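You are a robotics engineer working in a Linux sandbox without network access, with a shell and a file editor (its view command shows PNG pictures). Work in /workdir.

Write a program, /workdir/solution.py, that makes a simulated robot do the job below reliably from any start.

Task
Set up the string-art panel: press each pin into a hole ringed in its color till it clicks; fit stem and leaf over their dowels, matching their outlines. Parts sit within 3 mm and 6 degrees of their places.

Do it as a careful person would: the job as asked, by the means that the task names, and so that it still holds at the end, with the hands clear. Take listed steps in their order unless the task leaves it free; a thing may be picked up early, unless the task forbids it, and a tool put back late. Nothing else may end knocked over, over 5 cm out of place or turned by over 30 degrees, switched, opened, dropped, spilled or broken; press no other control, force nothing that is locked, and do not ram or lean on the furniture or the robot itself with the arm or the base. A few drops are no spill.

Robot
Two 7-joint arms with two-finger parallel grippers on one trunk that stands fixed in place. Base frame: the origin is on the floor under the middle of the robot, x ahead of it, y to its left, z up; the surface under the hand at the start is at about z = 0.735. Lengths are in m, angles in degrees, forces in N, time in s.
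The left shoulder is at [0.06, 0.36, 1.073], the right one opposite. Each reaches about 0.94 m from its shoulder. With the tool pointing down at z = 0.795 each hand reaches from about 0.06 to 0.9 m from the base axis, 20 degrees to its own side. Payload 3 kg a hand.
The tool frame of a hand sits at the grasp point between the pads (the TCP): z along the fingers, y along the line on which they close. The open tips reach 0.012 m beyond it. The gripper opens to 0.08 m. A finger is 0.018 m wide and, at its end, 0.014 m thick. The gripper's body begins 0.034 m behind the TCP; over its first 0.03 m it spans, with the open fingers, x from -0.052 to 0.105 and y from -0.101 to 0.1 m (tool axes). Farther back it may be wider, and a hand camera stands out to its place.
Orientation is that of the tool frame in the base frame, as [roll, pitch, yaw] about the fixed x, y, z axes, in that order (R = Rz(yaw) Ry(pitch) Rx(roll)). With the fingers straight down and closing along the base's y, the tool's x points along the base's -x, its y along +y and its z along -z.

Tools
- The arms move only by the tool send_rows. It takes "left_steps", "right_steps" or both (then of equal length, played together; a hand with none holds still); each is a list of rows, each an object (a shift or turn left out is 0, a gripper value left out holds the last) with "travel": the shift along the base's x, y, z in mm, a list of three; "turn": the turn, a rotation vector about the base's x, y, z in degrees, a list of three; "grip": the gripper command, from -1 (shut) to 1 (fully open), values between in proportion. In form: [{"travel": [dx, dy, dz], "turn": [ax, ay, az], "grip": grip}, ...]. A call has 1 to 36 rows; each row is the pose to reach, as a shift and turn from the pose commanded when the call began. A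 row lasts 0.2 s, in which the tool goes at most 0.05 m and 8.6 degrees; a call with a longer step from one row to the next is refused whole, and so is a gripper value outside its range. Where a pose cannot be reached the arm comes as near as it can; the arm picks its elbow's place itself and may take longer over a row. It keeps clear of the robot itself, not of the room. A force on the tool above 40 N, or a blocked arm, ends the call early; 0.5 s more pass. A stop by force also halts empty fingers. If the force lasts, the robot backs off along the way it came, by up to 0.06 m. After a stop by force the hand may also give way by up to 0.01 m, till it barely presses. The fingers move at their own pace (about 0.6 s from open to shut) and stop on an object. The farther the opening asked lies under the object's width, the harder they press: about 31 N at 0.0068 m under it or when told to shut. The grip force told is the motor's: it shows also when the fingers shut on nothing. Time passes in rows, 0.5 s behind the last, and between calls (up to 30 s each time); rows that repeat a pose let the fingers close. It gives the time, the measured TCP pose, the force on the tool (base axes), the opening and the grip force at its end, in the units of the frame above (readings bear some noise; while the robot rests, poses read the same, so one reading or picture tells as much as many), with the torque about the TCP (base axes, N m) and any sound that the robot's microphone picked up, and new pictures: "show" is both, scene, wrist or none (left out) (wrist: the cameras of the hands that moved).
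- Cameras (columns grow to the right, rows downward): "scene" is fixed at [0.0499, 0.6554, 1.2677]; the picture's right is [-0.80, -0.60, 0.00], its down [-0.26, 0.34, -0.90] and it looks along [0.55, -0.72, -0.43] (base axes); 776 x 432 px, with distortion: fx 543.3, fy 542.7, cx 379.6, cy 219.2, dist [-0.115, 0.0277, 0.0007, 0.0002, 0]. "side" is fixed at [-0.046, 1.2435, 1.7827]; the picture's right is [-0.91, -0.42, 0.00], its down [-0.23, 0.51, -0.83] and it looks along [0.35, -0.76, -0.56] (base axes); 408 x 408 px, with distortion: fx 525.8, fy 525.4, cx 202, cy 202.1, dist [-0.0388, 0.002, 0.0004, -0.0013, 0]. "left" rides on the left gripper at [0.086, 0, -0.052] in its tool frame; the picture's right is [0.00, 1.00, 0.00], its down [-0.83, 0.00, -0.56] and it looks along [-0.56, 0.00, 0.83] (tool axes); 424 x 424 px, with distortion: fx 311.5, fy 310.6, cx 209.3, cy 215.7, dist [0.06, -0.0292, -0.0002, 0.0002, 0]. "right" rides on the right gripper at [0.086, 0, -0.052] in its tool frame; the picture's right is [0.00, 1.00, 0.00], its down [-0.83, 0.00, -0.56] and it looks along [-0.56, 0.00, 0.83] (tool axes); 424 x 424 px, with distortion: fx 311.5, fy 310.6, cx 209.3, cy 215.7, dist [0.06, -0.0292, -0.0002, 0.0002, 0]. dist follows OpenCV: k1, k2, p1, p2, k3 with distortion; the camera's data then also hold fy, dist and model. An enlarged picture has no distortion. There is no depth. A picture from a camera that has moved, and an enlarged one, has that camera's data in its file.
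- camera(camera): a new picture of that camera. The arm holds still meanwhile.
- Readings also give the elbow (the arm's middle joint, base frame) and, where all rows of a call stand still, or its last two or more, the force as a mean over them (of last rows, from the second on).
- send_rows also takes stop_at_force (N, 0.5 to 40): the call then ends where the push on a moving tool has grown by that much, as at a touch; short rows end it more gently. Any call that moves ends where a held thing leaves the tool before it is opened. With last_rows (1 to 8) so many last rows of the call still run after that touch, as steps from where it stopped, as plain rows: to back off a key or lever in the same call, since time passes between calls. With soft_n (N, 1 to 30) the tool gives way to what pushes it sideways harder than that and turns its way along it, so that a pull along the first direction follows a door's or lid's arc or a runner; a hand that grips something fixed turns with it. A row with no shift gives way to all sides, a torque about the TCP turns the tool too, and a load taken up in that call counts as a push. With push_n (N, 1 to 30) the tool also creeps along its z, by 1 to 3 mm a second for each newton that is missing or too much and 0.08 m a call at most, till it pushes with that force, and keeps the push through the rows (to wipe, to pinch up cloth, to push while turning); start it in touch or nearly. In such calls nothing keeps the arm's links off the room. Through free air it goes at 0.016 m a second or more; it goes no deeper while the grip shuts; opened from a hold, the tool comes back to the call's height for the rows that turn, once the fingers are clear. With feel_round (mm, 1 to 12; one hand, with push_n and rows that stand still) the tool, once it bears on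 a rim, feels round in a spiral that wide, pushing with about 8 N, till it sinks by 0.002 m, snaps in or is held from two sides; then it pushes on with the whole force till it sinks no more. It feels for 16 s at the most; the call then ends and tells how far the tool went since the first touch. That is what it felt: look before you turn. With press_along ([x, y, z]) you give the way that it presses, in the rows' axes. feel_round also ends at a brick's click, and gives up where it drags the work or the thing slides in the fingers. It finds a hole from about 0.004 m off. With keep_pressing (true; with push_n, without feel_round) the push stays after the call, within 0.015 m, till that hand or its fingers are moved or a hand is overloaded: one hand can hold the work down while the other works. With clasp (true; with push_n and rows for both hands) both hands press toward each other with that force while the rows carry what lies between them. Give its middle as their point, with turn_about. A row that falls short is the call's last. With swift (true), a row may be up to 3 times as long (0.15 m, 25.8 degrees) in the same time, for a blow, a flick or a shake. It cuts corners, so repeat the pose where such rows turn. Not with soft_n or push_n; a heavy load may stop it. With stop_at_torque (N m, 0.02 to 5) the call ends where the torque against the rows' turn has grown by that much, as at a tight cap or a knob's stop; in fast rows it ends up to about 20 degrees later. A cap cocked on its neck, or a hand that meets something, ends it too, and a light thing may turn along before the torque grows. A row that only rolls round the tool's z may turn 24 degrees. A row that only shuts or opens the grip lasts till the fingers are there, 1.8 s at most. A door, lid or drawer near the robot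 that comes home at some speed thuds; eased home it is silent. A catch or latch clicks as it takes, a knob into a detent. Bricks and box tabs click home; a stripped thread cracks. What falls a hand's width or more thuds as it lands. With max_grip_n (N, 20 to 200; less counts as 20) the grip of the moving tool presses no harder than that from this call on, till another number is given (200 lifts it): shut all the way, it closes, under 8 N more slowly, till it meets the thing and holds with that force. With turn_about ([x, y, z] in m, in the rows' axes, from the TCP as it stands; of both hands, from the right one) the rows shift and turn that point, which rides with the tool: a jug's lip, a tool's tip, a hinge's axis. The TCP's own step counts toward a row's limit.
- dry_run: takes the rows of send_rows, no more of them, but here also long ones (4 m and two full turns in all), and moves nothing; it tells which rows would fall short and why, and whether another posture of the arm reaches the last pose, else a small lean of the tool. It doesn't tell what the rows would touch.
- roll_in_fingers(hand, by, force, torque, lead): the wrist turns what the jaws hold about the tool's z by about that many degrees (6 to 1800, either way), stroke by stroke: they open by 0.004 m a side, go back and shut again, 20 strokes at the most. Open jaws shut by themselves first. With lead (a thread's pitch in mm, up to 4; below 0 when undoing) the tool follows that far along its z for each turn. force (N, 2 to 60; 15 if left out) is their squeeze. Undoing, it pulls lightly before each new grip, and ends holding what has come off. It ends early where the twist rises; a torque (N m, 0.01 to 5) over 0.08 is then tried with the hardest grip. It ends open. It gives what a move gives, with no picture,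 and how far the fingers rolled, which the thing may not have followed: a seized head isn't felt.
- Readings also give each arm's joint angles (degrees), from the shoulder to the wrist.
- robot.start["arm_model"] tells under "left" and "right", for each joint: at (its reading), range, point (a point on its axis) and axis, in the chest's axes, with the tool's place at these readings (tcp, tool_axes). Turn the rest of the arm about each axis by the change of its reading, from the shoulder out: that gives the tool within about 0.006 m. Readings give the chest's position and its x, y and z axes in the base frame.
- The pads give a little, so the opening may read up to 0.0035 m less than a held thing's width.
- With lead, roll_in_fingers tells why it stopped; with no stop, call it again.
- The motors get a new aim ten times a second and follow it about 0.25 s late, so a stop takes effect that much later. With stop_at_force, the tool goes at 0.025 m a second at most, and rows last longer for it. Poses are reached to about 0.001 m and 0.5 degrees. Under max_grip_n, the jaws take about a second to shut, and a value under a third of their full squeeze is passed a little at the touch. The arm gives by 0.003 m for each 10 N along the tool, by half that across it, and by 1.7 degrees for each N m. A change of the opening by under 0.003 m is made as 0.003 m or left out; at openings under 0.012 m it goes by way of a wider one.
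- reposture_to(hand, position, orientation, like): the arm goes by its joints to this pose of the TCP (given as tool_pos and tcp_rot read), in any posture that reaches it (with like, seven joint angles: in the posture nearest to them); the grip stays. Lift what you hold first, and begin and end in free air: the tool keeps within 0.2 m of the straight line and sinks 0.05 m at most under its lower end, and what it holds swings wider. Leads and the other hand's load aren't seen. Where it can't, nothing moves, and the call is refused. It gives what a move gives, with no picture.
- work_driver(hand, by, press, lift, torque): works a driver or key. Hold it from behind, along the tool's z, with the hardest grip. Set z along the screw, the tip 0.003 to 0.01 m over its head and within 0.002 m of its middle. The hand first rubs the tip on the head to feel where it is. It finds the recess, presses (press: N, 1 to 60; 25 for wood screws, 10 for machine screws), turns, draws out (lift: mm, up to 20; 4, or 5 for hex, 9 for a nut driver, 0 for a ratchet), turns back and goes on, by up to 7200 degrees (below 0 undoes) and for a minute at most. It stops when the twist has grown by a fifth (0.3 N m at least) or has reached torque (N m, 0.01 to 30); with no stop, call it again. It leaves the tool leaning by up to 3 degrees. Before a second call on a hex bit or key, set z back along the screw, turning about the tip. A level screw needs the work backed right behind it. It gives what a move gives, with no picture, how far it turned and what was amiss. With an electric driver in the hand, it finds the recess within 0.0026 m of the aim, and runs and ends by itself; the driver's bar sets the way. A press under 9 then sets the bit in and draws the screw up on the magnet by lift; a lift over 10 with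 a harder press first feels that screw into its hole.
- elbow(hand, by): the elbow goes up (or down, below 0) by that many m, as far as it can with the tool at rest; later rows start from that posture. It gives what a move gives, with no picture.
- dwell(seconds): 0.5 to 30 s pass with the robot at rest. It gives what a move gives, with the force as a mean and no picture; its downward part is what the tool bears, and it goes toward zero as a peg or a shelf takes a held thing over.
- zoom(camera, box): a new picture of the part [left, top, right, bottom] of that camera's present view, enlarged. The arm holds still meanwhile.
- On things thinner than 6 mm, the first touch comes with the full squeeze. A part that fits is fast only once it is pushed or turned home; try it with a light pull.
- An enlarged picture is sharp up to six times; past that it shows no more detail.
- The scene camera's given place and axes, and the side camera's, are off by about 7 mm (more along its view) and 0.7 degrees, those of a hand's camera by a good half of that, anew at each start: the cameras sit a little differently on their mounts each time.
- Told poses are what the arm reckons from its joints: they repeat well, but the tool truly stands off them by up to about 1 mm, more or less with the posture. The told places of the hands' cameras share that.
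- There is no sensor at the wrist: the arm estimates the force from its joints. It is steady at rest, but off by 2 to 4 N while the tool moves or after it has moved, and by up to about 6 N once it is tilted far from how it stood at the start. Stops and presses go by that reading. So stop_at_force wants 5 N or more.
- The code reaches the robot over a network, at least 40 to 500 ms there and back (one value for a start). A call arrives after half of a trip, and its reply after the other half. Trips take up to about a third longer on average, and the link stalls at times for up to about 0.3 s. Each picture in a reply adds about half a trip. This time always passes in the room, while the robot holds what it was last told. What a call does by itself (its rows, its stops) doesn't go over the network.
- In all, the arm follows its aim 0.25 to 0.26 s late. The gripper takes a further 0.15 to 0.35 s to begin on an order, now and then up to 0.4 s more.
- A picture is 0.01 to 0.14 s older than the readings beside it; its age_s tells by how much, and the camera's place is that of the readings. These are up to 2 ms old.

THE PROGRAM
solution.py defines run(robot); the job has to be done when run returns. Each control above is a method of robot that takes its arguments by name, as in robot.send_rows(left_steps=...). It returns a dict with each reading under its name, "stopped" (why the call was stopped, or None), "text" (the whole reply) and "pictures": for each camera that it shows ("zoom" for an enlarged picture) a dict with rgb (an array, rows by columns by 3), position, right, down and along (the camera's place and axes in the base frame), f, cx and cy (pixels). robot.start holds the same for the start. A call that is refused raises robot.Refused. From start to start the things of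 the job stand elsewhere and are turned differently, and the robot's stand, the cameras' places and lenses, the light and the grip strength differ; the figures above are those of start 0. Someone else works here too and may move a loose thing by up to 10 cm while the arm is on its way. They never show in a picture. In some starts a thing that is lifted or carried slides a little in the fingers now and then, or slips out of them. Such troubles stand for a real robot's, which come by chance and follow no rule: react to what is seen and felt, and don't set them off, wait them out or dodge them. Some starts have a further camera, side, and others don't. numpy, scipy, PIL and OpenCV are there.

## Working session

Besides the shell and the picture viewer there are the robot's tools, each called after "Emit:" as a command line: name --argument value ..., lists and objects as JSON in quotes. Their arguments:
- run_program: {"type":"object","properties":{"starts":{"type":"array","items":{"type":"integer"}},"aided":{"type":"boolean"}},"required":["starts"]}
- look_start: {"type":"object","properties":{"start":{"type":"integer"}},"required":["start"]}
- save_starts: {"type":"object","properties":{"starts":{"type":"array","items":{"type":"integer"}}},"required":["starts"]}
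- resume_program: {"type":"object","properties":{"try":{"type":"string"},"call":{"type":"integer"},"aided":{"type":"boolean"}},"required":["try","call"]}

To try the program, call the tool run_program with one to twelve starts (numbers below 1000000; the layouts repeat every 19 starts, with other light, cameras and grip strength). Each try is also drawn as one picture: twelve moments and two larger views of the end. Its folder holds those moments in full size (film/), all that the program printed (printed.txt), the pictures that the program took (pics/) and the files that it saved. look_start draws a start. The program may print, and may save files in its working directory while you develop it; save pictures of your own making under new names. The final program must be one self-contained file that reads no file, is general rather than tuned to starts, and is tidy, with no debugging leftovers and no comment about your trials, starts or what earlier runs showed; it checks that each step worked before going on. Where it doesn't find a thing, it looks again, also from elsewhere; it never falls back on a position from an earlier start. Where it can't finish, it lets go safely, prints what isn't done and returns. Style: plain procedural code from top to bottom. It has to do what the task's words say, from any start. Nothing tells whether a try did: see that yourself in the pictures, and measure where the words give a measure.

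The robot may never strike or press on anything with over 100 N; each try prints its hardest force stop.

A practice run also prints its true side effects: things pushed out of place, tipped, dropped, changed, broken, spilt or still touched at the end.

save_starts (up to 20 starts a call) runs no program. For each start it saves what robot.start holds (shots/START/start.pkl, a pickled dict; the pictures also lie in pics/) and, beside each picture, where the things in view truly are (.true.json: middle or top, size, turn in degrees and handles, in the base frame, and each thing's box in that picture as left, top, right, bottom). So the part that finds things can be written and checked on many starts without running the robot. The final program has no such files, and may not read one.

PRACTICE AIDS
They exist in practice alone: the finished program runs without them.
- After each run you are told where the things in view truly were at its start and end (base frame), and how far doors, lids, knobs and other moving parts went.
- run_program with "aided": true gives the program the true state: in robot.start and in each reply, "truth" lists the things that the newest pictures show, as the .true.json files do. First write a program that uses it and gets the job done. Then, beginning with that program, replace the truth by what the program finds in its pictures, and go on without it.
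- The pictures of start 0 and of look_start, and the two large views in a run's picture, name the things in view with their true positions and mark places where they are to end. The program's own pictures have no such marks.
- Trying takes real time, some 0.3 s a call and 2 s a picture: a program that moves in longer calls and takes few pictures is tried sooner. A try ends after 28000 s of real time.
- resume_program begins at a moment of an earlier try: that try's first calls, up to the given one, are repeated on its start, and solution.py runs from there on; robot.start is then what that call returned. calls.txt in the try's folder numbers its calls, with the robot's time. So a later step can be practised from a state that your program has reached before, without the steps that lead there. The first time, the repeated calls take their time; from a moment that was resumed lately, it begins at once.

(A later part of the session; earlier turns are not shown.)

```bash
cd /workdir; cat src/f_motion.py src/h_handle.py
```

```text
# ---------------------------------------------------------------- moving and looking

class Setback(Exception):
    """A step did not work out."""


def note_reply(hand, reply):
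    world["reply"] = reply
    world["yaw"][hand] = tool_angles(hand)[0]
    world["sounds"].append(str(reply.get("heard")))
    return reply


def send(robot, hand, rows, **options):
    return note_reply(hand, robot.send_rows(**{hand + "_steps": rows}, **options))


def tool_pose(hand):
    reply = world["reply"]
    return reply[hand + "_tool_pos"] + UP * world["height_error"][hand], turn("xyz", reply[hand + "_tcp_rot"])


def height_over(hand, position):
    return tool_pose(hand)[0][2] - position[2]


def opening(hand):
    return world["reply"][hand + "_width"]


def holds(hand):
    return opening(hand) > 2 * MM and world["reply"][hand + "_gripper_force"] > 8


def force(hand):
    return np.array(world["reply"][hand + "_wrist_force"])


def hand_angles(axes, near_yaw):
    """Yaw, pitch and roll of tool axes, with the yaw counted from the nearest full turn."""
    yaw, roll, pitch = Rotation.from_matrix(axes @ np.diag([-1.0, 1.0, -1.0])).as_euler("ZXY", degrees=True)
    return np.array([near_yaw + (yaw - near_yaw + 180) % 360 - 180, pitch, -roll])


def tool_angles(hand):
    return hand_angles(tool_pose(hand)[1], world["yaw"][hand])


def row(start, position, axes):
    spin = Rotation.from_matrix(axes @ start[1].T).as_rotvec(degrees=True)
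    return {"travel": ((position - start[0]) / MM).tolist(), "turn": spin.tolist()}


def leave_at(point):
    """Note that the carried part now lies somewhere near a point."""
    part, world["carried"] = world["carried"], None
    world["parts"].append(dict(part, at=np.append(point[:2], world["table"] + 7 * MM), floor=world["table"],
                               axes=turn("y", 90 * (part["kind"] in PIN_COLOURS)), belief=URGENT))


def mind_load(stopped):
    """Keep track of the carried part, and break off if it has slipped out."""
    part = world["carried"]
    if part is None:
        return
    holders = [hand for hand in SIDE if holds(hand)]
    if holders:
        part["hand"] = holders[-1]
    if holders or stopped:
        part["at"] = tool_pose(part["hand"])[0]
    if not holders:
        leave_at(part["at"])
        raise Setback(f"the {part['kind']} part has slipped out of the fingers")


def move(robot, hand, position, angles=None, stride=30 * MM, pivot=(0, 0, 0), **options):
    """Move the tool so that the pivot (tool axes) goes in a straight line. Tells why it stopped early, if so."""
    start, axes = world["aim"][hand]
    first = hand_angles(axes, world["yaw"][hand])
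    angles = first if angles is None else np.asarray(angles, float)
    start, goal = start + axes @ pivot, position + hand_axes(*angles) @ pivot
    count = int(max(np.linalg.norm(goal - start) / stride, np.abs(angles - first).sum() / 8)) + 1
    for shares in np.array_split(np.arange(1, count + 1) / count, (count + 20) // 21):
        rows = []
        for share in shares:
            axes = hand_axes(*(first + (angles - first) * share))
            point = start + (goal - start) * share - axes @ pivot
            pose = (point - overreach(hand, point, axes) * (share < 1 and stride > 20 * MM), axes)
            rows.append(row(world["aim"][hand], *pose))
        stopped = send(robot, hand, rows + rows[-1:], **options)["stopped"]
        world["aim"][hand] = tool_pose(hand) if stopped else pose
        mind_load(stopped)
        if stopped:
            return stopped
    return None


def go(robot, hand, position, angles=None, **options):
    """Move through free air and make sure that the tool got there."""
    for _ in range(3):
        stopped = move(robot, hand, position, angles, **options)
        miss = row(tool_pose(hand), np.asarray(position), world["aim"][hand][1])
        if not stopped and np.linalg.norm(miss["travel"]) < 2.5 and np.linalg.norm(miss["turn"]) < 1.5:
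            return
        if stopped or np.linalg.norm(force(hand)) > 12:
            break
        world["aim"][hand] = tool_pose(hand)
    raise Setback(f"the {hand} hand fell short ({stopped})")


def rise(robot, hand, height, **options):
    """Go straight up till the tool is at least this high above the table."""
    position = tool_pose(hand)[0]
    if position[2] < world["table"] + height - 3 * MM:
        go(robot, hand, np.append(position[:2], world["table"] + height), **options)


def least_height():
    """How high the tool travels at least. What lies flat in the fingers is carried low, so that it can't fall far."""
    return CARRY_HEIGHT if world["carried"] and world["carried"]["pitch"] != TOPPLING else TRAVEL_HEIGHT


def passes(position, angles):
    over_posts = post_distance(position) > 0.05 or position[2] > world["table"] + POST_HEIGHT + 0.021
    return over_posts and headroom(position, angles) > 0.015


def travel(robot, hand, position, angles):
    """Go to a pose by a way that is high enough to clear everything on the table."""
    if tool_angles(hand)[1] < -45:
        go(robot, hand, tool_pose(hand)[0], [world["yaw"][hand], 0, 0])
    start, first = tool_pose(hand)[0], tool_angles(hand)
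    position, angles = np.asarray(position, float), np.asarray(angles, float)
    for height in np.arange(least_height(), 0.38, 0.01):
        begin_at, end_at = (np.maximum(point, [-9, -9, world["table"] + height]) for point in (start, position))
        if all(passes(begin_at + (end_at - begin_at) * share, first + (angles - first) * share)
               for share in np.linspace(0, 1, 30)):
            break
    rise(robot, hand, height)
    go(robot, hand, end_at, angles, stride=(22 if world["carried"] else 32) * MM)
    if end_at[2] > position[2]:
        go(robot, hand, position, angles, stride=12 * MM)
        world["aim"][hand] = tool_pose(hand)


def tuck_elbow(robot, hand):
    """Elbows drift outward as the arms work: bring one back up and in, away from the wall."""
    joints = np.array(world["reply"][hand + "_joint angles"])
    drift = joints[2] - TUCKED
    if abs(drift) > 10 and abs(joints[1]) < 35:
        position, orientation = (world["reply"][hand + name] for name in ("_tool_pos", "_tcp_rot"))
        like = (joints + drift * np.array([1, 0, -1, 0, 0, 0, 0])).tolist()
        with contextlib.suppress(robot.Refused):
            note_reply(hand, robot.reposture_to(hand=hand, position=position, orientation=orientation, like=like))
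            world["aim"][hand] = tool_pose(hand)


def park(robot, hand):
    position, angles = REST[hand]
    if np.linalg.norm(tool_pose(hand)[0] - position) > 5 * MM:
        travel(robot, hand, position, angles)
        tuck_elbow(robot, hand)


def make_way(robot, hand):
    park(robot, "left" if hand == "right" else "right")


def set_opening(robot, hand, width):
    send(robot, hand, [{"grip": float(np.clip(2 * width / WIDE_OPEN - 1, -1, 1))}] * 2)


def look(robot, hand, at=None, radius=None):
    """A picture of a hand's camera: all of it, or enlarged round a point."""
    size = world["lens"][hand]["size"]
    box = [0, 0, size, size]
    if at is not None:
        position, axes = tool_pose(hand)
        view = in_tool(dict(world["lens"][hand], hand=hand))
        local = axes.T @ (at - position)
        half = int(np.clip(radius * view["f"] / ((local - view["eye"]) @ view["axes"][:, 2]), size / 12, size / 2))
        u, v = np.clip(project(view, local), half, size - half).astype(int).tolist()
        box = [u - half, v - half, u + half, v + half]
    return make_view(hand, robot.zoom(camera=hand, box=box)["pictures"]["zoom"], opening(hand))


def hover(robot, hand, point, height, near_yaw):
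    """Bring a hand's camera over a point, as nearly plumb as reach and room allow."""
    inward = unit((SHOULDER * [1, SIDE[hand], 1] - point) * [1, 1, 0])
    options = itertools.product((0, 0.03, 0.06, 0.12), (0, 0.04, 0.08), range(-180, 180, 20))
    for back, extra, swing in sorted(options, key=lambda o: 3000 * o[0] + 800 * o[1] + abs(o[2])):
        position = point + inward * back + UP * (height + extra) - hand_axes(near_yaw + swing, 24) @ EYE
        angles = workable(hand, position - UP * 0.02, [near_yaw + swing, 24, 0])
        if angles is not None:
            make_way(robot, hand)
            travel(robot, hand, position, angles)
            tuck_elbow(robot, hand)
            return
    raise Setback(f"the {hand} hand can't get a view of {np.round(point, 2)}")


def begin(robot):
    world.clear()
    size = np.round((CHART_HIGH - CHART_LOW) / MM).astype(int) + 1
    world.update(reply=robot.start, sounds=[], yaw={}, aim={}, lens={}, mount={}, mount_error={}, height_error={},
                 table=TABLE_HEIGHT, bare=np.zeros(size, bool), leaflet_feet=np.full(size[1], CHART_HIGH[0]),
                 wall=CHART_LOW[1], panel=None, parts=[], carried=None, ring_colours={}, filled=set(),
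                 unpressed={}, fitted=set(), table_levels={})
    for hand in SIDE:
        world["yaw"][hand] = world["height_error"][hand] = 0.0
        world["mount_error"][hand], world["table_levels"][hand] = np.zeros(6), []
        position, axes = world["aim"][hand] = tool_pose(hand)
        view = make_view(hand, robot.start["pictures"][hand], opening(hand))
        world["mount"][hand] = (axes.T @ (view["eye"] - position), axes.T @ view["axes"])
        world["lens"][hand] = {"f": view["f"], "centre": view["centre"], "size": len(view["rgb"])}


# ---------------------------------------------------------------- taking and holding

def into_tool(hand, part):
    position, axes = tool_pose(hand)
    return {"kind": part["kind"], "at": axes.T @ (part["at"] - position), "axes": axes.T @ part["axes"]}


def out_of_tool(hand, held):
    position, axes = tool_pose(hand)
    return {"kind": held["kind"], "at": position + axes @ held["at"], "axes": axes @ held["axes"]}


def in_hand(robot, hand, guess):
    """Measure how a part sits in the fingers, in tool axes."""
    radius = 34 * MM if guess["kind"] in OUTLINES else 25 * MM
    view = in_tool(look(robot, hand, middle(out_of_tool(hand, guess)), radius))
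    across = np.cross(unit(guess["at"] - view["eye"]), [0, 1, 0])
    fits = []
    for tilts, shifts in (((-9, 0, 9), range(-3, 4)), (range(-45, 46, 9), range(-10, 11, 2))):
        for tilt, shift, reach in itertools.product(tilts, shifts, (0.75 * MM, 2 * MM)):
            nudged = dict(guess, at=guess["at"] + across * shift * MM, axes=turn("y", tilt) @ guess["axes"])
            fits.append(fit_part([view], nudged, [5, 1, 5, 4, 10, 6], reach))
        held = max(fits, key=lambda fit: fit["match"])
        if held["match"] > 0.7:
            break
    if held["match"] < 0.45:
        raise Setback(f"the {guess['kind']} part sits badly in the {hand} hand")
    return held


def pick(robot, part, grip):
    """Take a part as planned and lift it. Gives where it should sit in the tool."""
    hand, position, angles = grip["hand"], grip["position"], grip["angles"]
    make_way(robot, hand)
    set_opening(robot, hand, grip["opening"])
    part["failed"].append(grip)
    travel(robot, hand, position + UP * 0.03, angles)
    seen = fit_part([look(robot, hand, middle(part), 0.035)], part, [2, 2, 0.5, 6, 6, 4])
    if seen["match"] > 0.6:
        position = position + (seen["at"] - part["at"]) * [1, 1, 0]
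        part.update(seen)
    elif seen["match"] < 0.2 and part["tries"] % 2:
        part.update(belief=URGENT, failed=part["failed"][:-1])
        raise Setback(f"the {part['kind']} part doesn't show under the hand")
    move(robot, hand, position, angles, stop_at_force=7)
    if height_over(hand, position) > 2.5 * MM:
        raise Setback(f"the fingers met something beside the {part['kind']} part")
    set_opening(robot, hand, 0)
    if not holds(hand) or opening(hand) > grip["opening"] - MM:
        set_opening(robot, hand, grip["opening"])
        raise Setback(f"the fingers missed the {part['kind']} part")
    held = into_tool(hand, part)
    held["at"][1] = 0
    forget(part)
    if part["floor"] == world["table"]:
        world["bare"] = cleared(world["bare"], part)
    world["carried"] = dict(part, hand=hand, pitch=TOPPLING if is_upright(part) else angles[1], failed=[])
    rise(robot, hand, least_height(), stride=12 * MM)
    return held


def put_down(robot, hand):
    """Lay the carried part on an open place of the table. A pin held by one end is leant over so that it topples."""
    make_way(robot, hand)
    pitch = world["carried"]["pitch"]
    spot = free_spot(hand) + UP * 7 * MM * (pitch == TOPPLING)
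    options = ([world["yaw"][hand] + swing, pitch, 0] for swing in sorted(range(-180, 180, 15), key=abs))
    angles = first_of(workable(hand, reaching_down(spot, angles) + UP * 0.012, angles) for angles in options)
    angles = [0, 0, 0] if angles is None else angles
    travel(robot, hand, reaching_down(spot, angles) + UP * 0.032, angles)
    move(robot, hand, reaching_down(spot, angles), angles, stop_at_force=6)
    leave_at(spot)
    set_opening(robot, hand, max(opening(hand) + 10 * MM, 24 * MM))
    rise(robot, hand, TRAVEL_HEIGHT)


def swing_of(pin):
    """Angle between a held pin and the fingers, positive toward the camera."""
    return np.degrees(np.arctan2(pin["axes"][0, 2], pin["axes"][2, 2]))


def on_shank(held):
    """Where the left tool has to be to grip the shank of the pin in the right hand."""
    pin, vise = out_of_tool("right", held), hand_axes(*VISE)
    across, _, along = np.abs(vise.T @ pin["axes"][:, 2])
    depth = max(PIN_COLLAR + 1.5 * MM, 14 * MM - held["at"] @ held["axes"][:, 2])
    return pin["at"] + pin["axes"][:, 2] * (depth + 9 * MM * (across + along)) - vise[:, 2] * 3 * MM


def regrasp(robot, held):
    """The left hand holds the pin by its shank while the right hand swings round behind the head."""
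    x, y, _ = placed(HOLES, world["panel"]).mean(0)
    meeting = np.array([np.clip(x, 0.48, 0.65), np.clip(y - 0.01, -0.13, -0.03), world["table"] + HANDOVER_HEIGHT])
    travel(robot, "right", meeting, [90, -5, 0])
    tuck_elbow(robot, "right")
    angles = [90, -5 - max(swing_of(held), 0), 0]
    if swing_of(held) > 0:
        go(robot, "right", meeting, angles)
    if abs(opening("left") - 24 * MM) > 2 * MM:
        set_opening(robot, "left", 24 * MM)
    if tool_angles("left")[1] > -85:
        go(robot, "left", REST["left"][0], VISE)
    go(robot, "left", on_shank(held) + [0, 0.035, 0], VISE, stride=45 * MM)
    held = in_hand(robot, "right", held)
    go(robot, "left", on_shank(held), VISE, stride=12 * MM)
    set_opening(robot, "left", 0)
    if not holds("left"):
        raise Setback("the left hand missed the pin's shank")
    pin = out_of_tool("right", held)
    world["carried"]["pitch"] = TOPPLING
    set_opening(robot, "right", 24 * MM)
    angles = [90, angles[1] + swing_of(held), 0]
    go(robot, "right", pin["at"] - hand_axes(*angles) @ PIN_SEAT, angles, pivot=PIN_SEAT)
    set_opening(robot, "right", 0)
    if abs(opening("right") - 13 * MM) > 2.5 * MM:
        raise Setback("the right hand missed the pin's head")
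    set_opening(robot, "left", 24 * MM)
    go(robot, "left", REST["left"][0], VISE, stride=45 * MM)
    return into_tool("right", pin)
```

```bash
cd /workdir; cat src/e_room.py src/g_survey.py
```

```text
# ---------------------------------------------------------------- room to work

def cells_of(points):
    index = np.round((np.clip(points[..., :2], CHART_LOW, CHART_HIGH) - CHART_LOW) / MM).astype(int)
    return index[..., 0], index[..., 1]


def chart(views, low, high):
    """Note where in an area the views show the bare table. Gives the mask of what they show covered."""
    grid = make_grid(np.round(low, 3), high, world["table"] + 8 * MM, MM)
    bare, seen = overhead(views, grid, "table")
    panel = over_panel(grid)
    world["bare"][cells_of(grid[seen])] = ndimage.median_filter((bare > 0.5) & ~panel, 3)[seen]
    return (bare <= 0.5) & seen & ~over_panel(grid, 15 * MM)


def chart_table(views):
    """Chart the table, the wall at its right edge, and for each y the foot of the leaflets at its far side."""
    covered = ndimage.binary_opening(chart(views, CHART_LOW, CHART_HIGH), np.ones((3, 11)))
    blobs = ndimage.label(ndimage.binary_dilation(covered, np.ones((5, 1))))[0]
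    leaflets = np.isin(blobs, blobs[-1]) & covered
    feet = np.where(leaflets.any(0), CHART_LOW[0] + leaflets.argmax(0) * MM, CHART_HIGH[0])
    world["leaflet_feet"] = ndimage.minimum_filter1d(feet, 31)
    world["wall"] = CHART_LOW[1] + (world["bare"].sum(0) > 100).argmax() * MM


def headroom(position, angles):
    """How far the gripper's body stays above the things on the table and off the wall."""
    points = hand_points() @ hand_axes(*angles).T + position
    behind_foot = points[:, 0] - world["leaflet_feet"][cells_of(points)[1]] + 5 * MM
    tops = np.clip(behind_foot * LEAFLET_SLOPE, CLUTTER_HEIGHT, LEAFLET_HEIGHT)
    tops = np.maximum(tops, POST_HEIGHT * (post_distance(points) < 22 * MM))
    return min((points[:, 2] - tops).min() - world["table"], points[:, 1].min() - world["wall"])


def post_distance(points, but=None):
    """How far points are from the nearest dowel, or pin that stands or lies above the table."""
    pins = [part for part in world["parts"] if part["kind"] in PIN_COLOURS and part is not but
            and part["at"][2] > world["table"] + 14 * MM and part["belief"] > 0.55]
    posts = [pin["at"] + pin["axes"][:, 2] * z for pin in pins for z in (0, 10 * MM, 20 * MM)]
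    if world["panel"] is not None:
        holes = sorted(world["filled"] | set(world["unpressed"]))
        posts += list(placed(np.vstack([HOLES[holes], *DOWELS.values()]), world["panel"]))
    return np.linalg.norm(points[..., None, :2] - np.reshape(posts, (-1, 3))[:, :2], axis=-1).min(-1, initial=1)


@functools.cache
def hand_points():
    return np.vstack([box_points(low, high, 20) for low, high in HAND_BOXES]) * MM


def overreach(hand, position, axes):
    """The shift by which a tool pose lies beyond the arm's reach."""
    fingers = axes[:, 2]
    arm = position - fingers * WRIST_BACK - SHOULDER * [1, SIDE[hand], 1]
    stretch = np.hypot(arm @ fingers, np.linalg.norm(np.cross(arm, fingers)) - WRIST_OFFSET)
    return unit(arm) * (stretch - np.clip(stretch, *WRIST_REACH))


def workable(hand, position, angles):
    """The angles with the yaw counted as the wrist can take it; None if out of reach or short of room."""
    axes = hand_axes(*angles)
    x, y, _ = position - axes[:, 2] * WRIST_BACK - SHOULDER * [1, SIDE[hand], 1]
    easy_yaw = np.degrees(np.arctan2(y, x)) - 45 * SIDE[hand]
    twist = (angles[0] - easy_yaw + 180) % 360 - 180
    lifted = np.append(position[:2], world["table"] + TRAVEL_HEIGHT)
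    out_of_reach = any(overreach(hand, point, axes).any() for point in (position, lifted))
    if out_of_reach or abs(twist) > 150 or headroom(position, angles) < 0:
        return None
    return np.array([easy_yaw + twist, angles[1], angles[2]])


def is_upright(part):
    return part["kind"] in PIN_COLOURS and abs(part["axes"][2, 2]) > 0.7


def middle(part):
    return part["at"] + part["axes"][:, 2] * (PIN_TOP + PIN_TIP) / 2 * (part["kind"] in PIN_COLOURS)


def lengthwise(part):
    """The way a part points, in degrees."""
    x, y, _ = part["axes"][:, 0 if part["kind"] in OUTLINES else 2]
    return np.degrees(np.arctan2(y, x))


def silhouette(part):
    return contour(part, part["at"] + [0, 0.01, 1])[0]


def cleared(bare, part):
    """A copy of the chart without a part."""
    canvas = bare.astype(np.uint8)
    hull = cv2.convexHull(np.column_stack(cells_of(silhouette(part))[::-1]).astype(np.int32))
    cv2.fillConvexPoly(canvas, hull, 1)
    cv2.polylines(canvas, [hull], True, 1, 4)
    return canvas > 0


def room_around(part):
    """A function that tells how far points are from the nearest other thing."""
    grid = make_grid(np.round(part["at"] - 0.08, 3), part["at"] + 0.08, 0, MM)
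    free = cleared(world["bare"], part)[cells_of(grid)]
    if part["floor"] > world["table"] + 12 * MM:
        free = post_distance(grid, part) > 7 * MM
    free[0] = False
    room = (ndimage.distance_transform_edt(free) - ndimage.distance_transform_edt(~free) - 0.5) * MM
    return lambda points: ndimage.map_coordinates(room, np.moveaxis(points - grid[0, 0], -1, 0)[:2] / MM, order=1)


def place_fingers(outline, room, position, angles):
    """Where along the closing line each finger has the most play, and the lesser of the two plays."""
    axes = hand_axes(angles[0])
    corners = box_points([-FINGER_HALF_WIDTH, 0, -8 * MM], [FINGER_HALF_WIDTH, 0, FINGER_TIP], 1) @ turn("y", angles[1]).T
    back, front = corners[:, 0].min(), corners[:, 0].max()
    sole = make_grid([back, 0], [front, FINGER_THICK], 0, MM).reshape(-1, 3)
    local = (outline - position) @ axes
    between = local[(local[:, 0] > back - 2 * MM) & (local[:, 0] < front + 2 * MM), 1]
    gaps = np.arange(6, 1, -0.5) * MM
    faces, plays = [], []
    for side in (1, -1):
        reach = (between * side).max() + gaps
        soles = (sole + reach[:, None, None] * [0, 1, 0]) * [1, side, 1]
        play = np.minimum(gaps, room(soles @ axes.T + position).min(1))
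        faces.append(side * reach[play.argmax()])
        plays.append(play.max())
    return faces, min(plays)


def reaching_down(point, angles):
    """Tool position with the pads over a point of a surface and the finger tips just clear of it."""
    axes = hand_axes(*angles)
    lowest = FINGER_TIP * abs(axes[2, 2]) + FINGER_HALF_WIDTH * abs(axes[2, 0])
    pad = axes @ [-3 * MM * np.sign(np.round(angles[1])), 0, 7 * MM]
    return point - pad * [1, 1, 0] + UP * (lowest + 1.2 * MM)


def plan_grip(hand, part):
    """The best grip from above. A grip that isn't 'direct' only serves to move the part to a better place."""
    outline, room = silhouette(part), room_around(part)
    floor = part["at"][2] + PIN_SEAT[2] - FINGER_TIP - MM if part["axes"][2, 2] < -0.7 else part["floor"]
    best = None
    for skew in sorted(range(0, 360, 10), key=lambda skew: skew % 180):
        slant = 0 if is_upright(part) else off_line(skew)
        point = np.append((part["at"] if slant < 45 else middle(part))[:2], floor)
        yaw = lengthwise(part) + skew
        flaw = 0.04 * min(slant, 100 - slant) + 1.5 * (40 < slant < 80) + 2.2 * (slant > 0)
        failed = [grip["position"] for grip in part["failed"] if off_line(yaw - grip["angles"][0]) < 7]
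        flaw += 2 * len(failed)
        if best and best["merit"] > 4 - flaw:
            continue
        leans = ([yaw, pitch, 0] for pitch in (0, 12, -12, 22, 30, -20))
        angles = first_of(workable(hand, reaching_down(point, lean), lean) for lean in leans)
        if angles is None:
            continue
        axes = hand_axes(yaw)
        finishes = slant == 0 and can_finish(hand, part, angles)
        flaw += 0.03 * abs(angles[1]) + 0.002 * abs(angles[0] + 60 * SIDE[hand])
        extent = (outline - point) @ axes[:, 0] / MM if slant < 45 else [-6, 6]
        for slide in range(-20, 21, 2):
            position = reaching_down(point, angles) + axes[:, 0] * slide * MM
            if min(extent) <= slide <= max(extent) and all(abs((position - at) @ axes[:, 0]) > 3 * MM for at in failed):
                faces, play = place_fingers(outline, room, position, angles)
                direct = finishes and abs(slide) <= 4
                merit = min(3 * play / MM - 3, play / MM, 4) - flaw - 0.3 * abs(slide) ** 0.5 - 2.2 * (slant == 0 and not direct)
                if not best or merit > best["merit"]:
                    best = {"hand": hand, "position": position + axes[:, 1] * np.mean(faces), "angles": angles,
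                            "opening": faces[0] - faces[1], "direct": direct, "merit": merit}
    return best


def can_finish(hand, part, angles):
    """Whether a hand that takes a part at these angles can bring it to its place without putting it down."""
    if is_upright(part):
        return angles[1] == 0 and part["axes"][2, 2] < -0.99
    if part["kind"] in PIN_COLOURS:
        return hand == "right" and hand_axes(*angles)[:, 2] @ part["axes"][:, 2] > -0.03
    seat = cutout_seat(placed(DOWELS[part["kind"]], world["panel"]), part["kind"])
    return workable(hand, seat["at"], angles + [lengthwise(seat) - lengthwise(part), 0, 0]) is not None


def cutout_seat(dowels, kind):
    x, y, _ = dowels[1] - dowels[0]
    return {"kind": kind, "at": np.mean(dowels, 0) + UP * CUTOUT_THICK, "axes": turn("z", np.degrees(np.arctan2(y, x)))}


def best_grip(part):
    grips = [grip for grip in (plan_grip(hand, part) for hand in SIDE) if grip]
    return max(grips, key=lambda grip: grip["merit"] + 0.5 * (grip["hand"] == "right"), default=None)


def free_spot(hand):
    """An open place, well back from the table's front edge, that both this hand and the right one reach."""
    x, y = world["panel"][:2]
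    spots = make_grid([world["nearest"], y - 0.24], [x + 0.1, y + 0.3], world["table"], 5 * MM).reshape(-1, 3)
    room = ndimage.distance_transform_edt(world["bare"])[cells_of(spots)] * MM
    stretch = np.max([np.linalg.norm(spots + UP * WRIST_BACK - SHOULDER * [1, SIDE[user], 1], axis=1)
                      for user in (hand, "right")], 0)
    merit = (np.minimum(room, 0.048) + 0.15 * np.minimum(spots[:, 0] - world["nearest"], 0.1)
             - np.maximum(stretch - 0.04 - WRIST_REACH[1], 0) - 0.02 * np.linalg.norm(spots - tool_pose(hand)[0], axis=1))
    return spots[merit.argmax()]


# ---------------------------------------------------------------- finding things

def survey(robot, height=0.0):
    """Pictures of the whole table from both hands."""
    views = []
    for hand in ("right", "left"):
        make_way(robot, hand)
        set_opening(robot, hand, WIDE_OPEN)
        for position, angles in LOOKOUTS[hand]:
            travel(robot, hand, position + UP * height, angles)
            views.append(look(robot, hand))
    return views


def calibrate(robot, hand):
    """Measure how a hand's camera sits on its mount by looking at the panel's rings from several sides."""
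    make_way(robot, hand)
    views = []
    for yaw, pitch, distance in ((0, 20, 0.26), (-50, 0, 0.24), (0, 0, 0.19), (70, 10, 0.24), (35, 10, 0.28)) * 2:
        angles = [-SIDE[hand] * yaw, pitch, 0]
        position = world["panel"][:3] - hand_axes(*angles) @ (EYE + GAZE * distance)
        travel(robot, hand, position - overreach(hand, position, hand_axes(*angles)), angles)
        views.append(look(robot, hand))
        solution = solve_mount(views[-4:], world["panel"]) if len(views) >= 4 else None
        if solution:
            world["mount_error"][hand], world["panel"] = solution
            error = world["table"] + PANEL_THICK - world["panel"][2]
            world["height_error"][hand] += error
            world["panel"][2] += error
            world["aim"][hand][0][2] += error
            return
    raise Setback(f"the {hand} camera can't make out the panel's rings")


def track_panel(*views):
    """Update the panel's pose and its rings' colours. Tells whether the views show it."""
    pose = world["panel"]
    if pose is not None:
        pose = search_panel(views, pose[:2] - 0.135, pose[:2] + 0.135, 2 * MM, pose[3] + np.radians(range(-3, 4)), 0.75)
    if pose is None:
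        pose = search_panel(views, CHART_LOW, CHART_HIGH, 4 * MM, np.radians(range(0, 360, 4)), 0.5)
    if pose is not None:
        pose = search_panel(views, pose[:2] - 0.125, pose[:2] + 0.125, MM, pose[3] + np.radians(range(-3, 4)), 0.5)
    if pose is None:
        return False
    world["panel"] = pose
    for view in views:
        for hole, ring in find_rings(view, pose, 5 * MM).items():
            world["ring_colours"].setdefault(hole, ring["colour"])
    return True


def empty_holes():
    return [hole for hole in world["ring_colours"] if hole not in world["filled"] and hole not in world["unpressed"]]


def wanted():
    """The kinds of the parts that are still loose, once for each part."""
    pins = [world["ring_colours"][hole] for hole in empty_holes()]
    return pins + [kind for kind in OUTLINES if kind not in world["fitted"]]


def take_stock(views):
    """Chart the table and list the loose parts that the views show."""
    views = [with_layers(view) for view in views]
    chart_table(views)
    world["parts"] = []
    found = []
    for view in views:
        centre = view["eye"] + view["axes"][:, 2] * (view["eye"][2] - world["table"])
        found += find_parts(view, set(wanted()), centre - 0.24, centre + 0.24)
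    world["nearest"] = min([world["nearest"]] + [part["at"][0] for part in found if part["belief"] > 0.75])
    list_parts([part for part in found if part["belief"] > 0.65])
    listed = [part["kind"] for part in world["parts"]]
    missing = {kind for kind in wanted() if listed.count(kind) < wanted().count(kind)}
    found += find_strays(views, missing, np.array([world["nearest"] - 0.04, world["wall"]]), CHART_HIGH)
    list_parts([part for part in found if part["belief"] > 0.45 and part["kind"] in missing])


def list_parts(found):
    """Add to the list those candidates that are new and lie on the table."""
    for part in sorted(found, key=lambda part: -part["belief"]):
        known = any(np.linalg.norm((part["at"] - other["at"])[:2]) < 12 * MM for other in world["parts"])
        if not known and world["nearest"] - 0.04 < part["at"][0] < world["leaflet_feet"][cells_of(part["at"])[1]]:
            world["parts"].append(dict(part, tries=0, failed=[]))


def get_ready(robot, height):
    """Find the panel, calibrate both hand cameras on it and list the parts."""
    for hand in SIDE:
        rise(robot, hand, 0.305)
    views = survey(robot, height)
    if not track_panel(*views):
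        raise Setback("the panel is nowhere to be seen")
    world["nearest"] = world["panel"][0] - PANEL_HALF
    chart_table([with_layers(view) for view in views])
    for hand in SIDE:
        calibrate(robot, hand)
    take_stock([corrected(view, world["mount_error"][view["hand"]]) for view in views])


def next_part(kinds):
    """Of the likeliest candidates for the wanted parts, the one that is easiest to take; or None."""
    choices = []
    for kind in kinds:
        parts = [part for part in world["parts"] if part["kind"] == kind and part["tries"] < 6]
        for part in sorted(parts, key=lambda part: -part["belief"])[:wanted().count(kind)]:
            grip = best_grip(part)
            choices.append(((grip["merit"] if grip else -20) + part["belief"] - 3 * part["tries"], part, grip))
    if not choices:
        return None, None
    _, part, grip = max(choices, key=lambda choice: choice[0])
    return part, grip["hand"] if grip else "left" if part["at"][1] > 0 else "right"


def forget(part):
    world["parts"] = [other for other in world["parts"] if other is not part]


def look_for(robot, hand, kind, centre):
    """The likeliest unlisted part of a kind near a point, with the view that shows it."""
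    listed = [part["at"] for part in world["parts"] if part["kind"] == kind]
    for radius in (0.06, 0.15):
        view = with_layers(look(robot, hand, centre, radius))
        chart([view], centre - radius, centre + radius)
        found = []
        for find in (functools.partial(find_parts, view), functools.partial(find_strays, [view])):
            if not any(part["belief"] > 0.75 for part in found):
                found += [part for part in find([kind], centre - radius, centre + radius) if part["belief"] > 0.48
                          and all(np.linalg.norm((part["at"] - at)[:2]) > 8 * MM for at in listed)]
        if found:
            return max(found, key=lambda part: part["belief"] - np.linalg.norm(middle(part) - centre)), view
    raise Setback(f"no {kind} part lies near {np.round(centre[:2], 2)}")


def measure_height(robot, hand, part, view):
    """Tell from a second view how high a dropped part lies and how it leans."""
    across = heading(np.radians(lengthwise(part) + 90))
    inward = -np.sign(across @ (part["at"] - SHOULDER * [1, SIDE[hand], 1]))
    hover(robot, hand, middle(part) + across * inward * 0.07, 0.22, world["yaw"][hand])
    views = [view, look(robot, hand, middle(part), 0.05)]
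    ray = part["at"] - view["eye"]
    fits = []
    for height, lean in itertools.product(np.arange(6, 50, 4) * MM, (-0.4, 0, 0.4)):
        guess = dict(part, at=part["at"] + ray * (world["table"] + height - part["at"][2]) / ray[2],
                     axes=Rotation.from_rotvec(across * lean).as_matrix() @ part["axes"])
        fits.append(fit_part(views, guess, [3, 3, 8, 15, 15, 15]))
    part.update(max(fits, key=lambda fit: fit["match"]))
    floor = part["at"][2] - (CUTOUT_THICK if part["kind"] in OUTLINES else 7.3 * MM)
    lowest = world["table"] + PANEL_THICK * over_panel(part["at"])
    part["floor"] = floor if floor > lowest + 3 * MM else lowest
    if part["match"] < 0.5:
        raise Setback(f"what lies near {np.round(part['at'][:2], 2)} is no {part['kind']} part")


def inspect(robot, hand, part):
    """Look at a part from straight above and update it, following it if it lies elsewhere."""
    forget(part)
    for _ in range(3):
        centre = middle(part)
        hover(robot, hand, centre, 0.24, -40 * SIDE[hand])
        seen, view = look_for(robot, hand, part["kind"], centre)
        part.update(seen)
        if np.linalg.norm((middle(part) - centre)[:2]) < 15 * MM:
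            break
    if part["stray"]:
        measure_height(robot, hand, part, view)
    world["parts"].append(part)
```

```bash
cd /workdir; cat src/b_geom.py src/c_panel.py; cat dev/build.sh dev/ed.py dev/fk.sh dev/n.sh dev/ev.sh
```

```text
# ---------------------------------------------------------------- geometry

def first_of(options):
    return next((option for option in options if option is not None), None)


def turn(axis, degrees):
    return Rotation.from_euler(axis, degrees, degrees=True).as_matrix()


def unit(vector):
    vector = np.asarray(vector, float)
    return vector / (np.linalg.norm(vector, axis=-1, keepdims=True) + 1e-12)


def off_line(degrees):
    """By how many degrees a direction is off a line."""
    return abs((degrees + 90) % 180 - 90)


def heading(angle):
    return np.array([np.cos(angle), np.sin(angle), 0.0])


def placed(points, pose):
    """Points of a level thing whose pose is [x, y, z, yaw]."""
    return np.asarray(points) @ turn("z", np.degrees(pose[3])).T + pose[:3]


def hand_axes(yaw=0.0, pitch=0.0, roll=0.0):
    """Tool axes with the fingers down; pitch raises the camera's side."""
    return turn("z", yaw) @ np.diag([-1.0, 1.0, -1.0]) @ turn("x", roll) @ turn("y", pitch)


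def box_points(low, high, step):
    """Points on the faces of a box."""
    ticks = [np.linspace(a, b, int(np.ceil((b - a) / step)) + 1) for a, b in zip(low, high)]
    points = np.stack(np.meshgrid(*ticks, indexing="ij"), -1).reshape(-1, 3)
    return points[(np.isclose(points, low) | np.isclose(points, high)).any(1)]


# ---------------------------------------------------------------- pictures

def make_view(hand, picture, opening):
    told = np.column_stack([picture["right"], picture["down"], picture["along"]])
    view = {"hand": hand, "rgb": picture["rgb"].astype(np.float32), "f": picture["f"], "opening": opening,
            "centre": np.array([picture["cx"], picture["cy"]]),
            "told": (picture["position"] + UP * world["height_error"][hand], Rotation.from_matrix(told).as_matrix())}
    return corrected(view, world["mount_error"][hand])


def corrected(view, error):
    """The view with its camera moved from the told place by error (a shift and a turn)."""
    eye, axes = view["told"]
    return dict(view, eye=eye + axes @ error[:3], axes=axes @ Rotation.from_rotvec(error[3:6]).as_matrix())


def in_tool(view):
    """The same view with its camera given in tool axes."""
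    return corrected(dict(view, told=world["mount"][view["hand"]]), world["mount_error"][view["hand"]])


def project(view, points):
    local = (points - view["eye"]) @ view["axes"]
    return local[..., :2] / np.maximum(local[..., 2:], 1e-3) * view["f"] + view["centre"]


def ground_points(view, z):
    """Where the ray of each pixel meets a level plane."""
    rows, columns = np.indices(view["rgb"].shape[:2])
    rays = np.dstack([columns - view["centre"][0], rows - view["centre"][1], np.full(rows.shape, view["f"])])
    rays = rays @ view["axes"].T
    return view["eye"] + rays * (z - view["eye"][2]) / np.minimum(rays[..., 2:], -1)


def unhidden(view):
    """Mask of the pixels that the fingers leave free."""
    mask = np.ones(view["rgb"].shape[:2], np.uint8)
    half = view["opening"] / 2
    for low, high in (([-14, -4, -8], [14, 19, 16]), ([-15, -2, -34], [15, 31, -6])):
        corners = box_points(low, high, 100) * MM + [0, half, 0]
        for side in (1, -1):
            pixels = project(in_tool(view), corners * [1, side, 1])
            cv2.fillConvexPoly(mask, cv2.convexHull(np.clip(pixels, -9000, 9000).astype(np.int32)), 0)
    return mask


def make_grid(low, high, z, cell):
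    """Level grid of points; its first index runs along x."""
    xs, ys = (np.arange(a, b + cell / 2, cell) for a, b in zip(low[:2], high[:2]))
    x, y = np.meshgrid(xs, ys, indexing="ij")
    return np.stack([x, y, np.full_like(x, z)], -1)


def sampled(image, pixels):
    pixels = pixels.astype(np.float32)
    return cv2.remap(image, pixels[..., 0], pixels[..., 1], cv2.INTER_LINEAR)


def overhead(views, grid, layer):
    """A layer of the views laid out on the grid, each cell from the steepest view of it."""
    best = np.zeros(grid.shape[:2])
    result = np.zeros(grid.shape[:2] + views[0][layer].shape[2:], np.float32)
    for view in views:
        pixels = project(view, grid)
        steep = unit(view["eye"] - grid)[..., 2] * (sampled(unhidden(view).astype(np.float32), pixels) > 0.99)
        better = steep > best
        result[better] = sampled(view[layer], pixels)[better]
        best = np.maximum(best, steep)
    return result, best > 0


def turned_stencils(paint, reach, cell, angles):
    """paint(x, y) sampled on a square grid, once for each turn of the thing."""
    ticks = np.arange(-round(reach / cell), round(reach / cell) + 1) * cell
    x, y = np.meshgrid(ticks, ticks, indexing="ij")
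    for angle in angles:
        c, s = np.cos(angle), np.sin(angle)
        yield angle, np.asarray(paint(x * c + y * s, y * c - x * s), np.float32)


# ---------------------------------------------------------------- the panel

def paint_panel(x, y):
    bright = (np.abs(x) < PANEL_HALF) & (np.abs(y) < PANEL_HALF)
    bright &= np.hypot((np.abs(x) - 38 * MM) / 50, (y + 28 * MM) / 65) > MM
    bright &= np.hypot(x / 45, (y + 28 * MM) / 68) > MM
    for hole in HOLES:
        bright |= np.hypot(x - hole[0], y - hole[1]) < RING_RADIUS
    return bright


def search_panel(views, low, high, cell, angles, least=0.5):
    """Rough pose of the panel's face within an area, or None."""
    grid = make_grid(low, high, world["table"] + PANEL_THICK, cell)
    red = overhead(views, grid, "rgb")[0][..., 0].copy()
    best, pose = least, None
    for angle, stencil in turned_stencils(paint_panel, 0.118, cell, angles):
        score = cv2.matchTemplate(red, stencil, cv2.TM_CCOEFF_NORMED)
        if score.max() > best:
            i, j = np.array(np.unravel_index(score.argmax(), score.shape)) + len(stencil) // 2
            best, pose = score.max(), np.append(grid[i, j], angle)
    return pose


def find_ring(view, guess, slack):
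    """Middle and colour of the printed ring near a point, or None."""
    cell = 0.25 * MM
    reach = 10 * MM
    grid = make_grid(guess - reach - slack, guess + reach + slack, guess[2], cell)
    stencil = next(turned_stencils(lambda x, y: (np.hypot(x, y) > 3.4 * MM) & (np.hypot(x, y) < RING_RADIUS),
                                   reach, cell, [0]))[1]
    red = sampled(view["rgb"][..., 0], project(view, grid))
    score = cv2.matchTemplate(red, stencil, cv2.TM_CCOEFF_NORMED)
    if score.max() < 0.5:
        return None
    middle = grid[tuple(np.array(np.unravel_index(score.argmax(), score.shape)) + len(stencil) // 2)]
    rays = np.array([heading(a) for a in np.radians(np.arange(0, 360, 6))])
    radii = np.arange(6.0, 10.6, 0.1) * MM
    if sampled(unhidden(view).astype(np.float32), project(view, middle + rays[None] * reach)).min() < 0.99:
        return None
    for _ in range(2):
        strip = sampled(view["rgb"], project(view, middle + rays[:, None] * radii[:, None]))
        slope = np.linalg.norm(ndimage.gaussian_filter1d(strip, 4, axis=1, order=1, mode="nearest"), axis=2)
        weight = np.maximum(slope - 0.6 * slope.max(1, keepdims=True), 1e-9)
        edge = weight @ radii / weight.sum(1)
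        clear = slope.max(1) > 0.6 * np.median(slope.max(1))
        design = np.column_stack([rays[clear, :2], np.ones(clear.sum())])
        fit = least_squares(lambda q: design @ q - edge[clear] / MM, [0, 0, 8], loss="cauchy", f_scale=0.1)
        middle = middle + np.append(fit.x[:2], 0) * MM
    if (np.abs(fit.fun) < 0.3).sum() < 0.6 * len(rays) or abs(fit.x[2] - 8.2) > 0.8:
        return None
    red, _, blue = np.median(strip[:, :5].reshape(-1, 3), 0)
    return {"at": middle, "pixel": project(view, middle), "colour": "orange" if red > 1.5 * blue else "white"}


def find_rings(view, pose, slack):
    found = {k: find_ring(view, hole, slack) for k, hole in enumerate(placed(HOLES, pose))}
    return {k: ring for k, ring in found.items() if ring}


def find_dowel(view, guess):
    """Foot of the dowel near a point, or None."""
    cell = 0.2 * MM
    grid = make_grid(guess - 14 * MM, guess + 14 * MM, guess[2] + DOWEL_HEIGHT / 2, cell)
    rgb = sampled(cv2.GaussianBlur(view["rgb"], (0, 0), 1.5), project(view, grid)) + 8
    warmth = rgb[..., 0] / rgb[..., 2]
    warmth = warmth / np.median(warmth) - 1
    blobs = ndimage.label(warmth > max(0.06, 0.4 * np.percentile(warmth[30:-30, 30:-30], 95)))[0]
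    sizes = np.bincount(blobs[45:-45, 45:-45].ravel(), minlength=2)
    blob = ndimage.binary_fill_holes(blobs == sizes[1:].argmax() + 1)
    if not 20 < blob.sum() * (cell / MM) ** 2 < 130:
        return None
    return grid[blob].mean(0) - UP * DOWEL_HEIGHT / 2


def over_panel(points, margin=0.0):
    local = (points - world["panel"][:3]) @ turn("z", np.degrees(world["panel"][3]))
    return np.abs(local[..., :2]).max(-1) < PANEL_HALF + margin


def solve_mount(views, pose):
    """Where a hand's camera truly sits and where the panel lies, from several views of its rings."""
    sightings = []
    for view in views:
        rough = search_panel([view], pose[:2] - 0.15, pose[:2] + 0.15, 2 * MM, pose[3] + np.radians([-3, 0, 3]))
        rings = find_rings(view, pose if rough is None else rough, 10 * MM)
        if len(rings) >= 5:
            sightings.append((view, list(rings), np.array([ring["pixel"] for ring in rings.values()])))
    if len(sightings) < 3:
        return None
    start = np.concatenate([np.zeros(6), pose])
    spread = np.array([0.005, 0.005, 0.01, 0.01, 0.01, 0.01, 1, 1, 0.003, 1])

    def misses(q):
        parts = [(project(corrected(view, q[:6]), placed(HOLES[ks], q[6:])) - pixels).ravel()
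                 for view, ks, pixels in sightings]
        return np.concatenate(parts + [0.5 * (q - start) / spread])

    fit = least_squares(misses, start, loss="soft_l1", f_scale=0.4, x_scale=0.002)
    if np.median(np.abs(fit.fun)) > 0.4 or np.percentile(np.abs(fit.fun), 90) > 1.5:
        return None
    return fit.x[:6], fit.x[6:]


#!/bin/bash
# build.sh [dev|final] [extra files]
cd /workdir; mode=$1; shift
cat src/*.py "$@" > solution.py
[ "$mode" = dev ] && cat dev/spy.py >> solution.py
python3 -c "import ast;ast.parse(open('solution.py').read())"
import re,glob
def _find(pattern):
    hits=[p for p in sorted(glob.glob('/workdir/src/*.py')) if pattern in open(p).read()]
    assert len(hits)==1,(pattern,hits); return hits[0]
def sub(old,new):
    p=_find(old); s=open(p).read(); assert s.count(old)==1,old; open(p,'w').write(s.replace(old,new))
def fn(name,new):
    "replace a whole top-level function"
    p=_find(f'def {name}('); s=open(p).read(); a=s.index(f'def {name}('); m=re.search(r'\n\n\n|\n\Z',s[a:]); b=a+m.end()
    tail='\n\n\n' if m.group()!='\n' else '\n'
    open(p,'w').write(s[:a]+(new.strip('\n')+tail if new.strip() else '')+s[b:])
export OMP_NUM_THREADS=1 OPENBLAS_NUM_THREADS=1; (python3 fake.py 0 1 2 3 4 5 6 7 8 9 > /tmp/f1.txt 2>&1 &  python3 fake.py 10 11 12 13 14 15 16 17 18 > /tmp/f2.txt 2>&1; wait); cat /tmp/f1.txt /tmp/f2.txt | cut -c1-250
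#!/bin/bash
# n.sh run from to [width] : compact notes between line numbers (Q=1 keeps joints)
q='s/ q \[[-0-9, ]*\]//'; [ -n "$Q" ] && q='s/ F \[[-0-9., ]*\] w [0-9.]* [0-9.]*//'
sed -n "$2,$3p" /workdir/runs/$1/notes.txt | sed "s/place_all\///; s/attempt_step\///; s/handle\///; s/'hardest press of base, trunk or arm so far': '[0-9]* N',\? \?//; s/'stops so far': [0-9]*//; $q; s/{}//; s/stopped in row/row/; s/the force on the tool changed by as much as was asked/force/; s/; the commanded pose.*//; s/, / /g; s/insert_pin/ins/; s/set_opening/grip/; s/'stopped': //; s/{\?'[0-9]* the hardest at [0-9]* N'}\?//" | cut -c1-${4:-170}
#!/bin/bash
# ev.sh run [from to]: events of a run
grep -n "!!!\|thud\|left the tool\|blocked\|its limit\|real time" /workdir/runs/$1/notes.txt | sed "s/place_all\///; s/attempt_step\///; s/handle\///; s/'hardest press of base, trunk or arm so far': '[0-9]* N',\? \?//; s/'stops so far': [0-9]*//; s/ F \[.* q \[[-0-9, ]*\]//; s/{}//; s/stopped in row/row/; s/; the commanded pose.*//; s/'stopped': //; s/Setback: //" | cut -c1-170 | sed -n "${2:-1},${3:-200}p"
```

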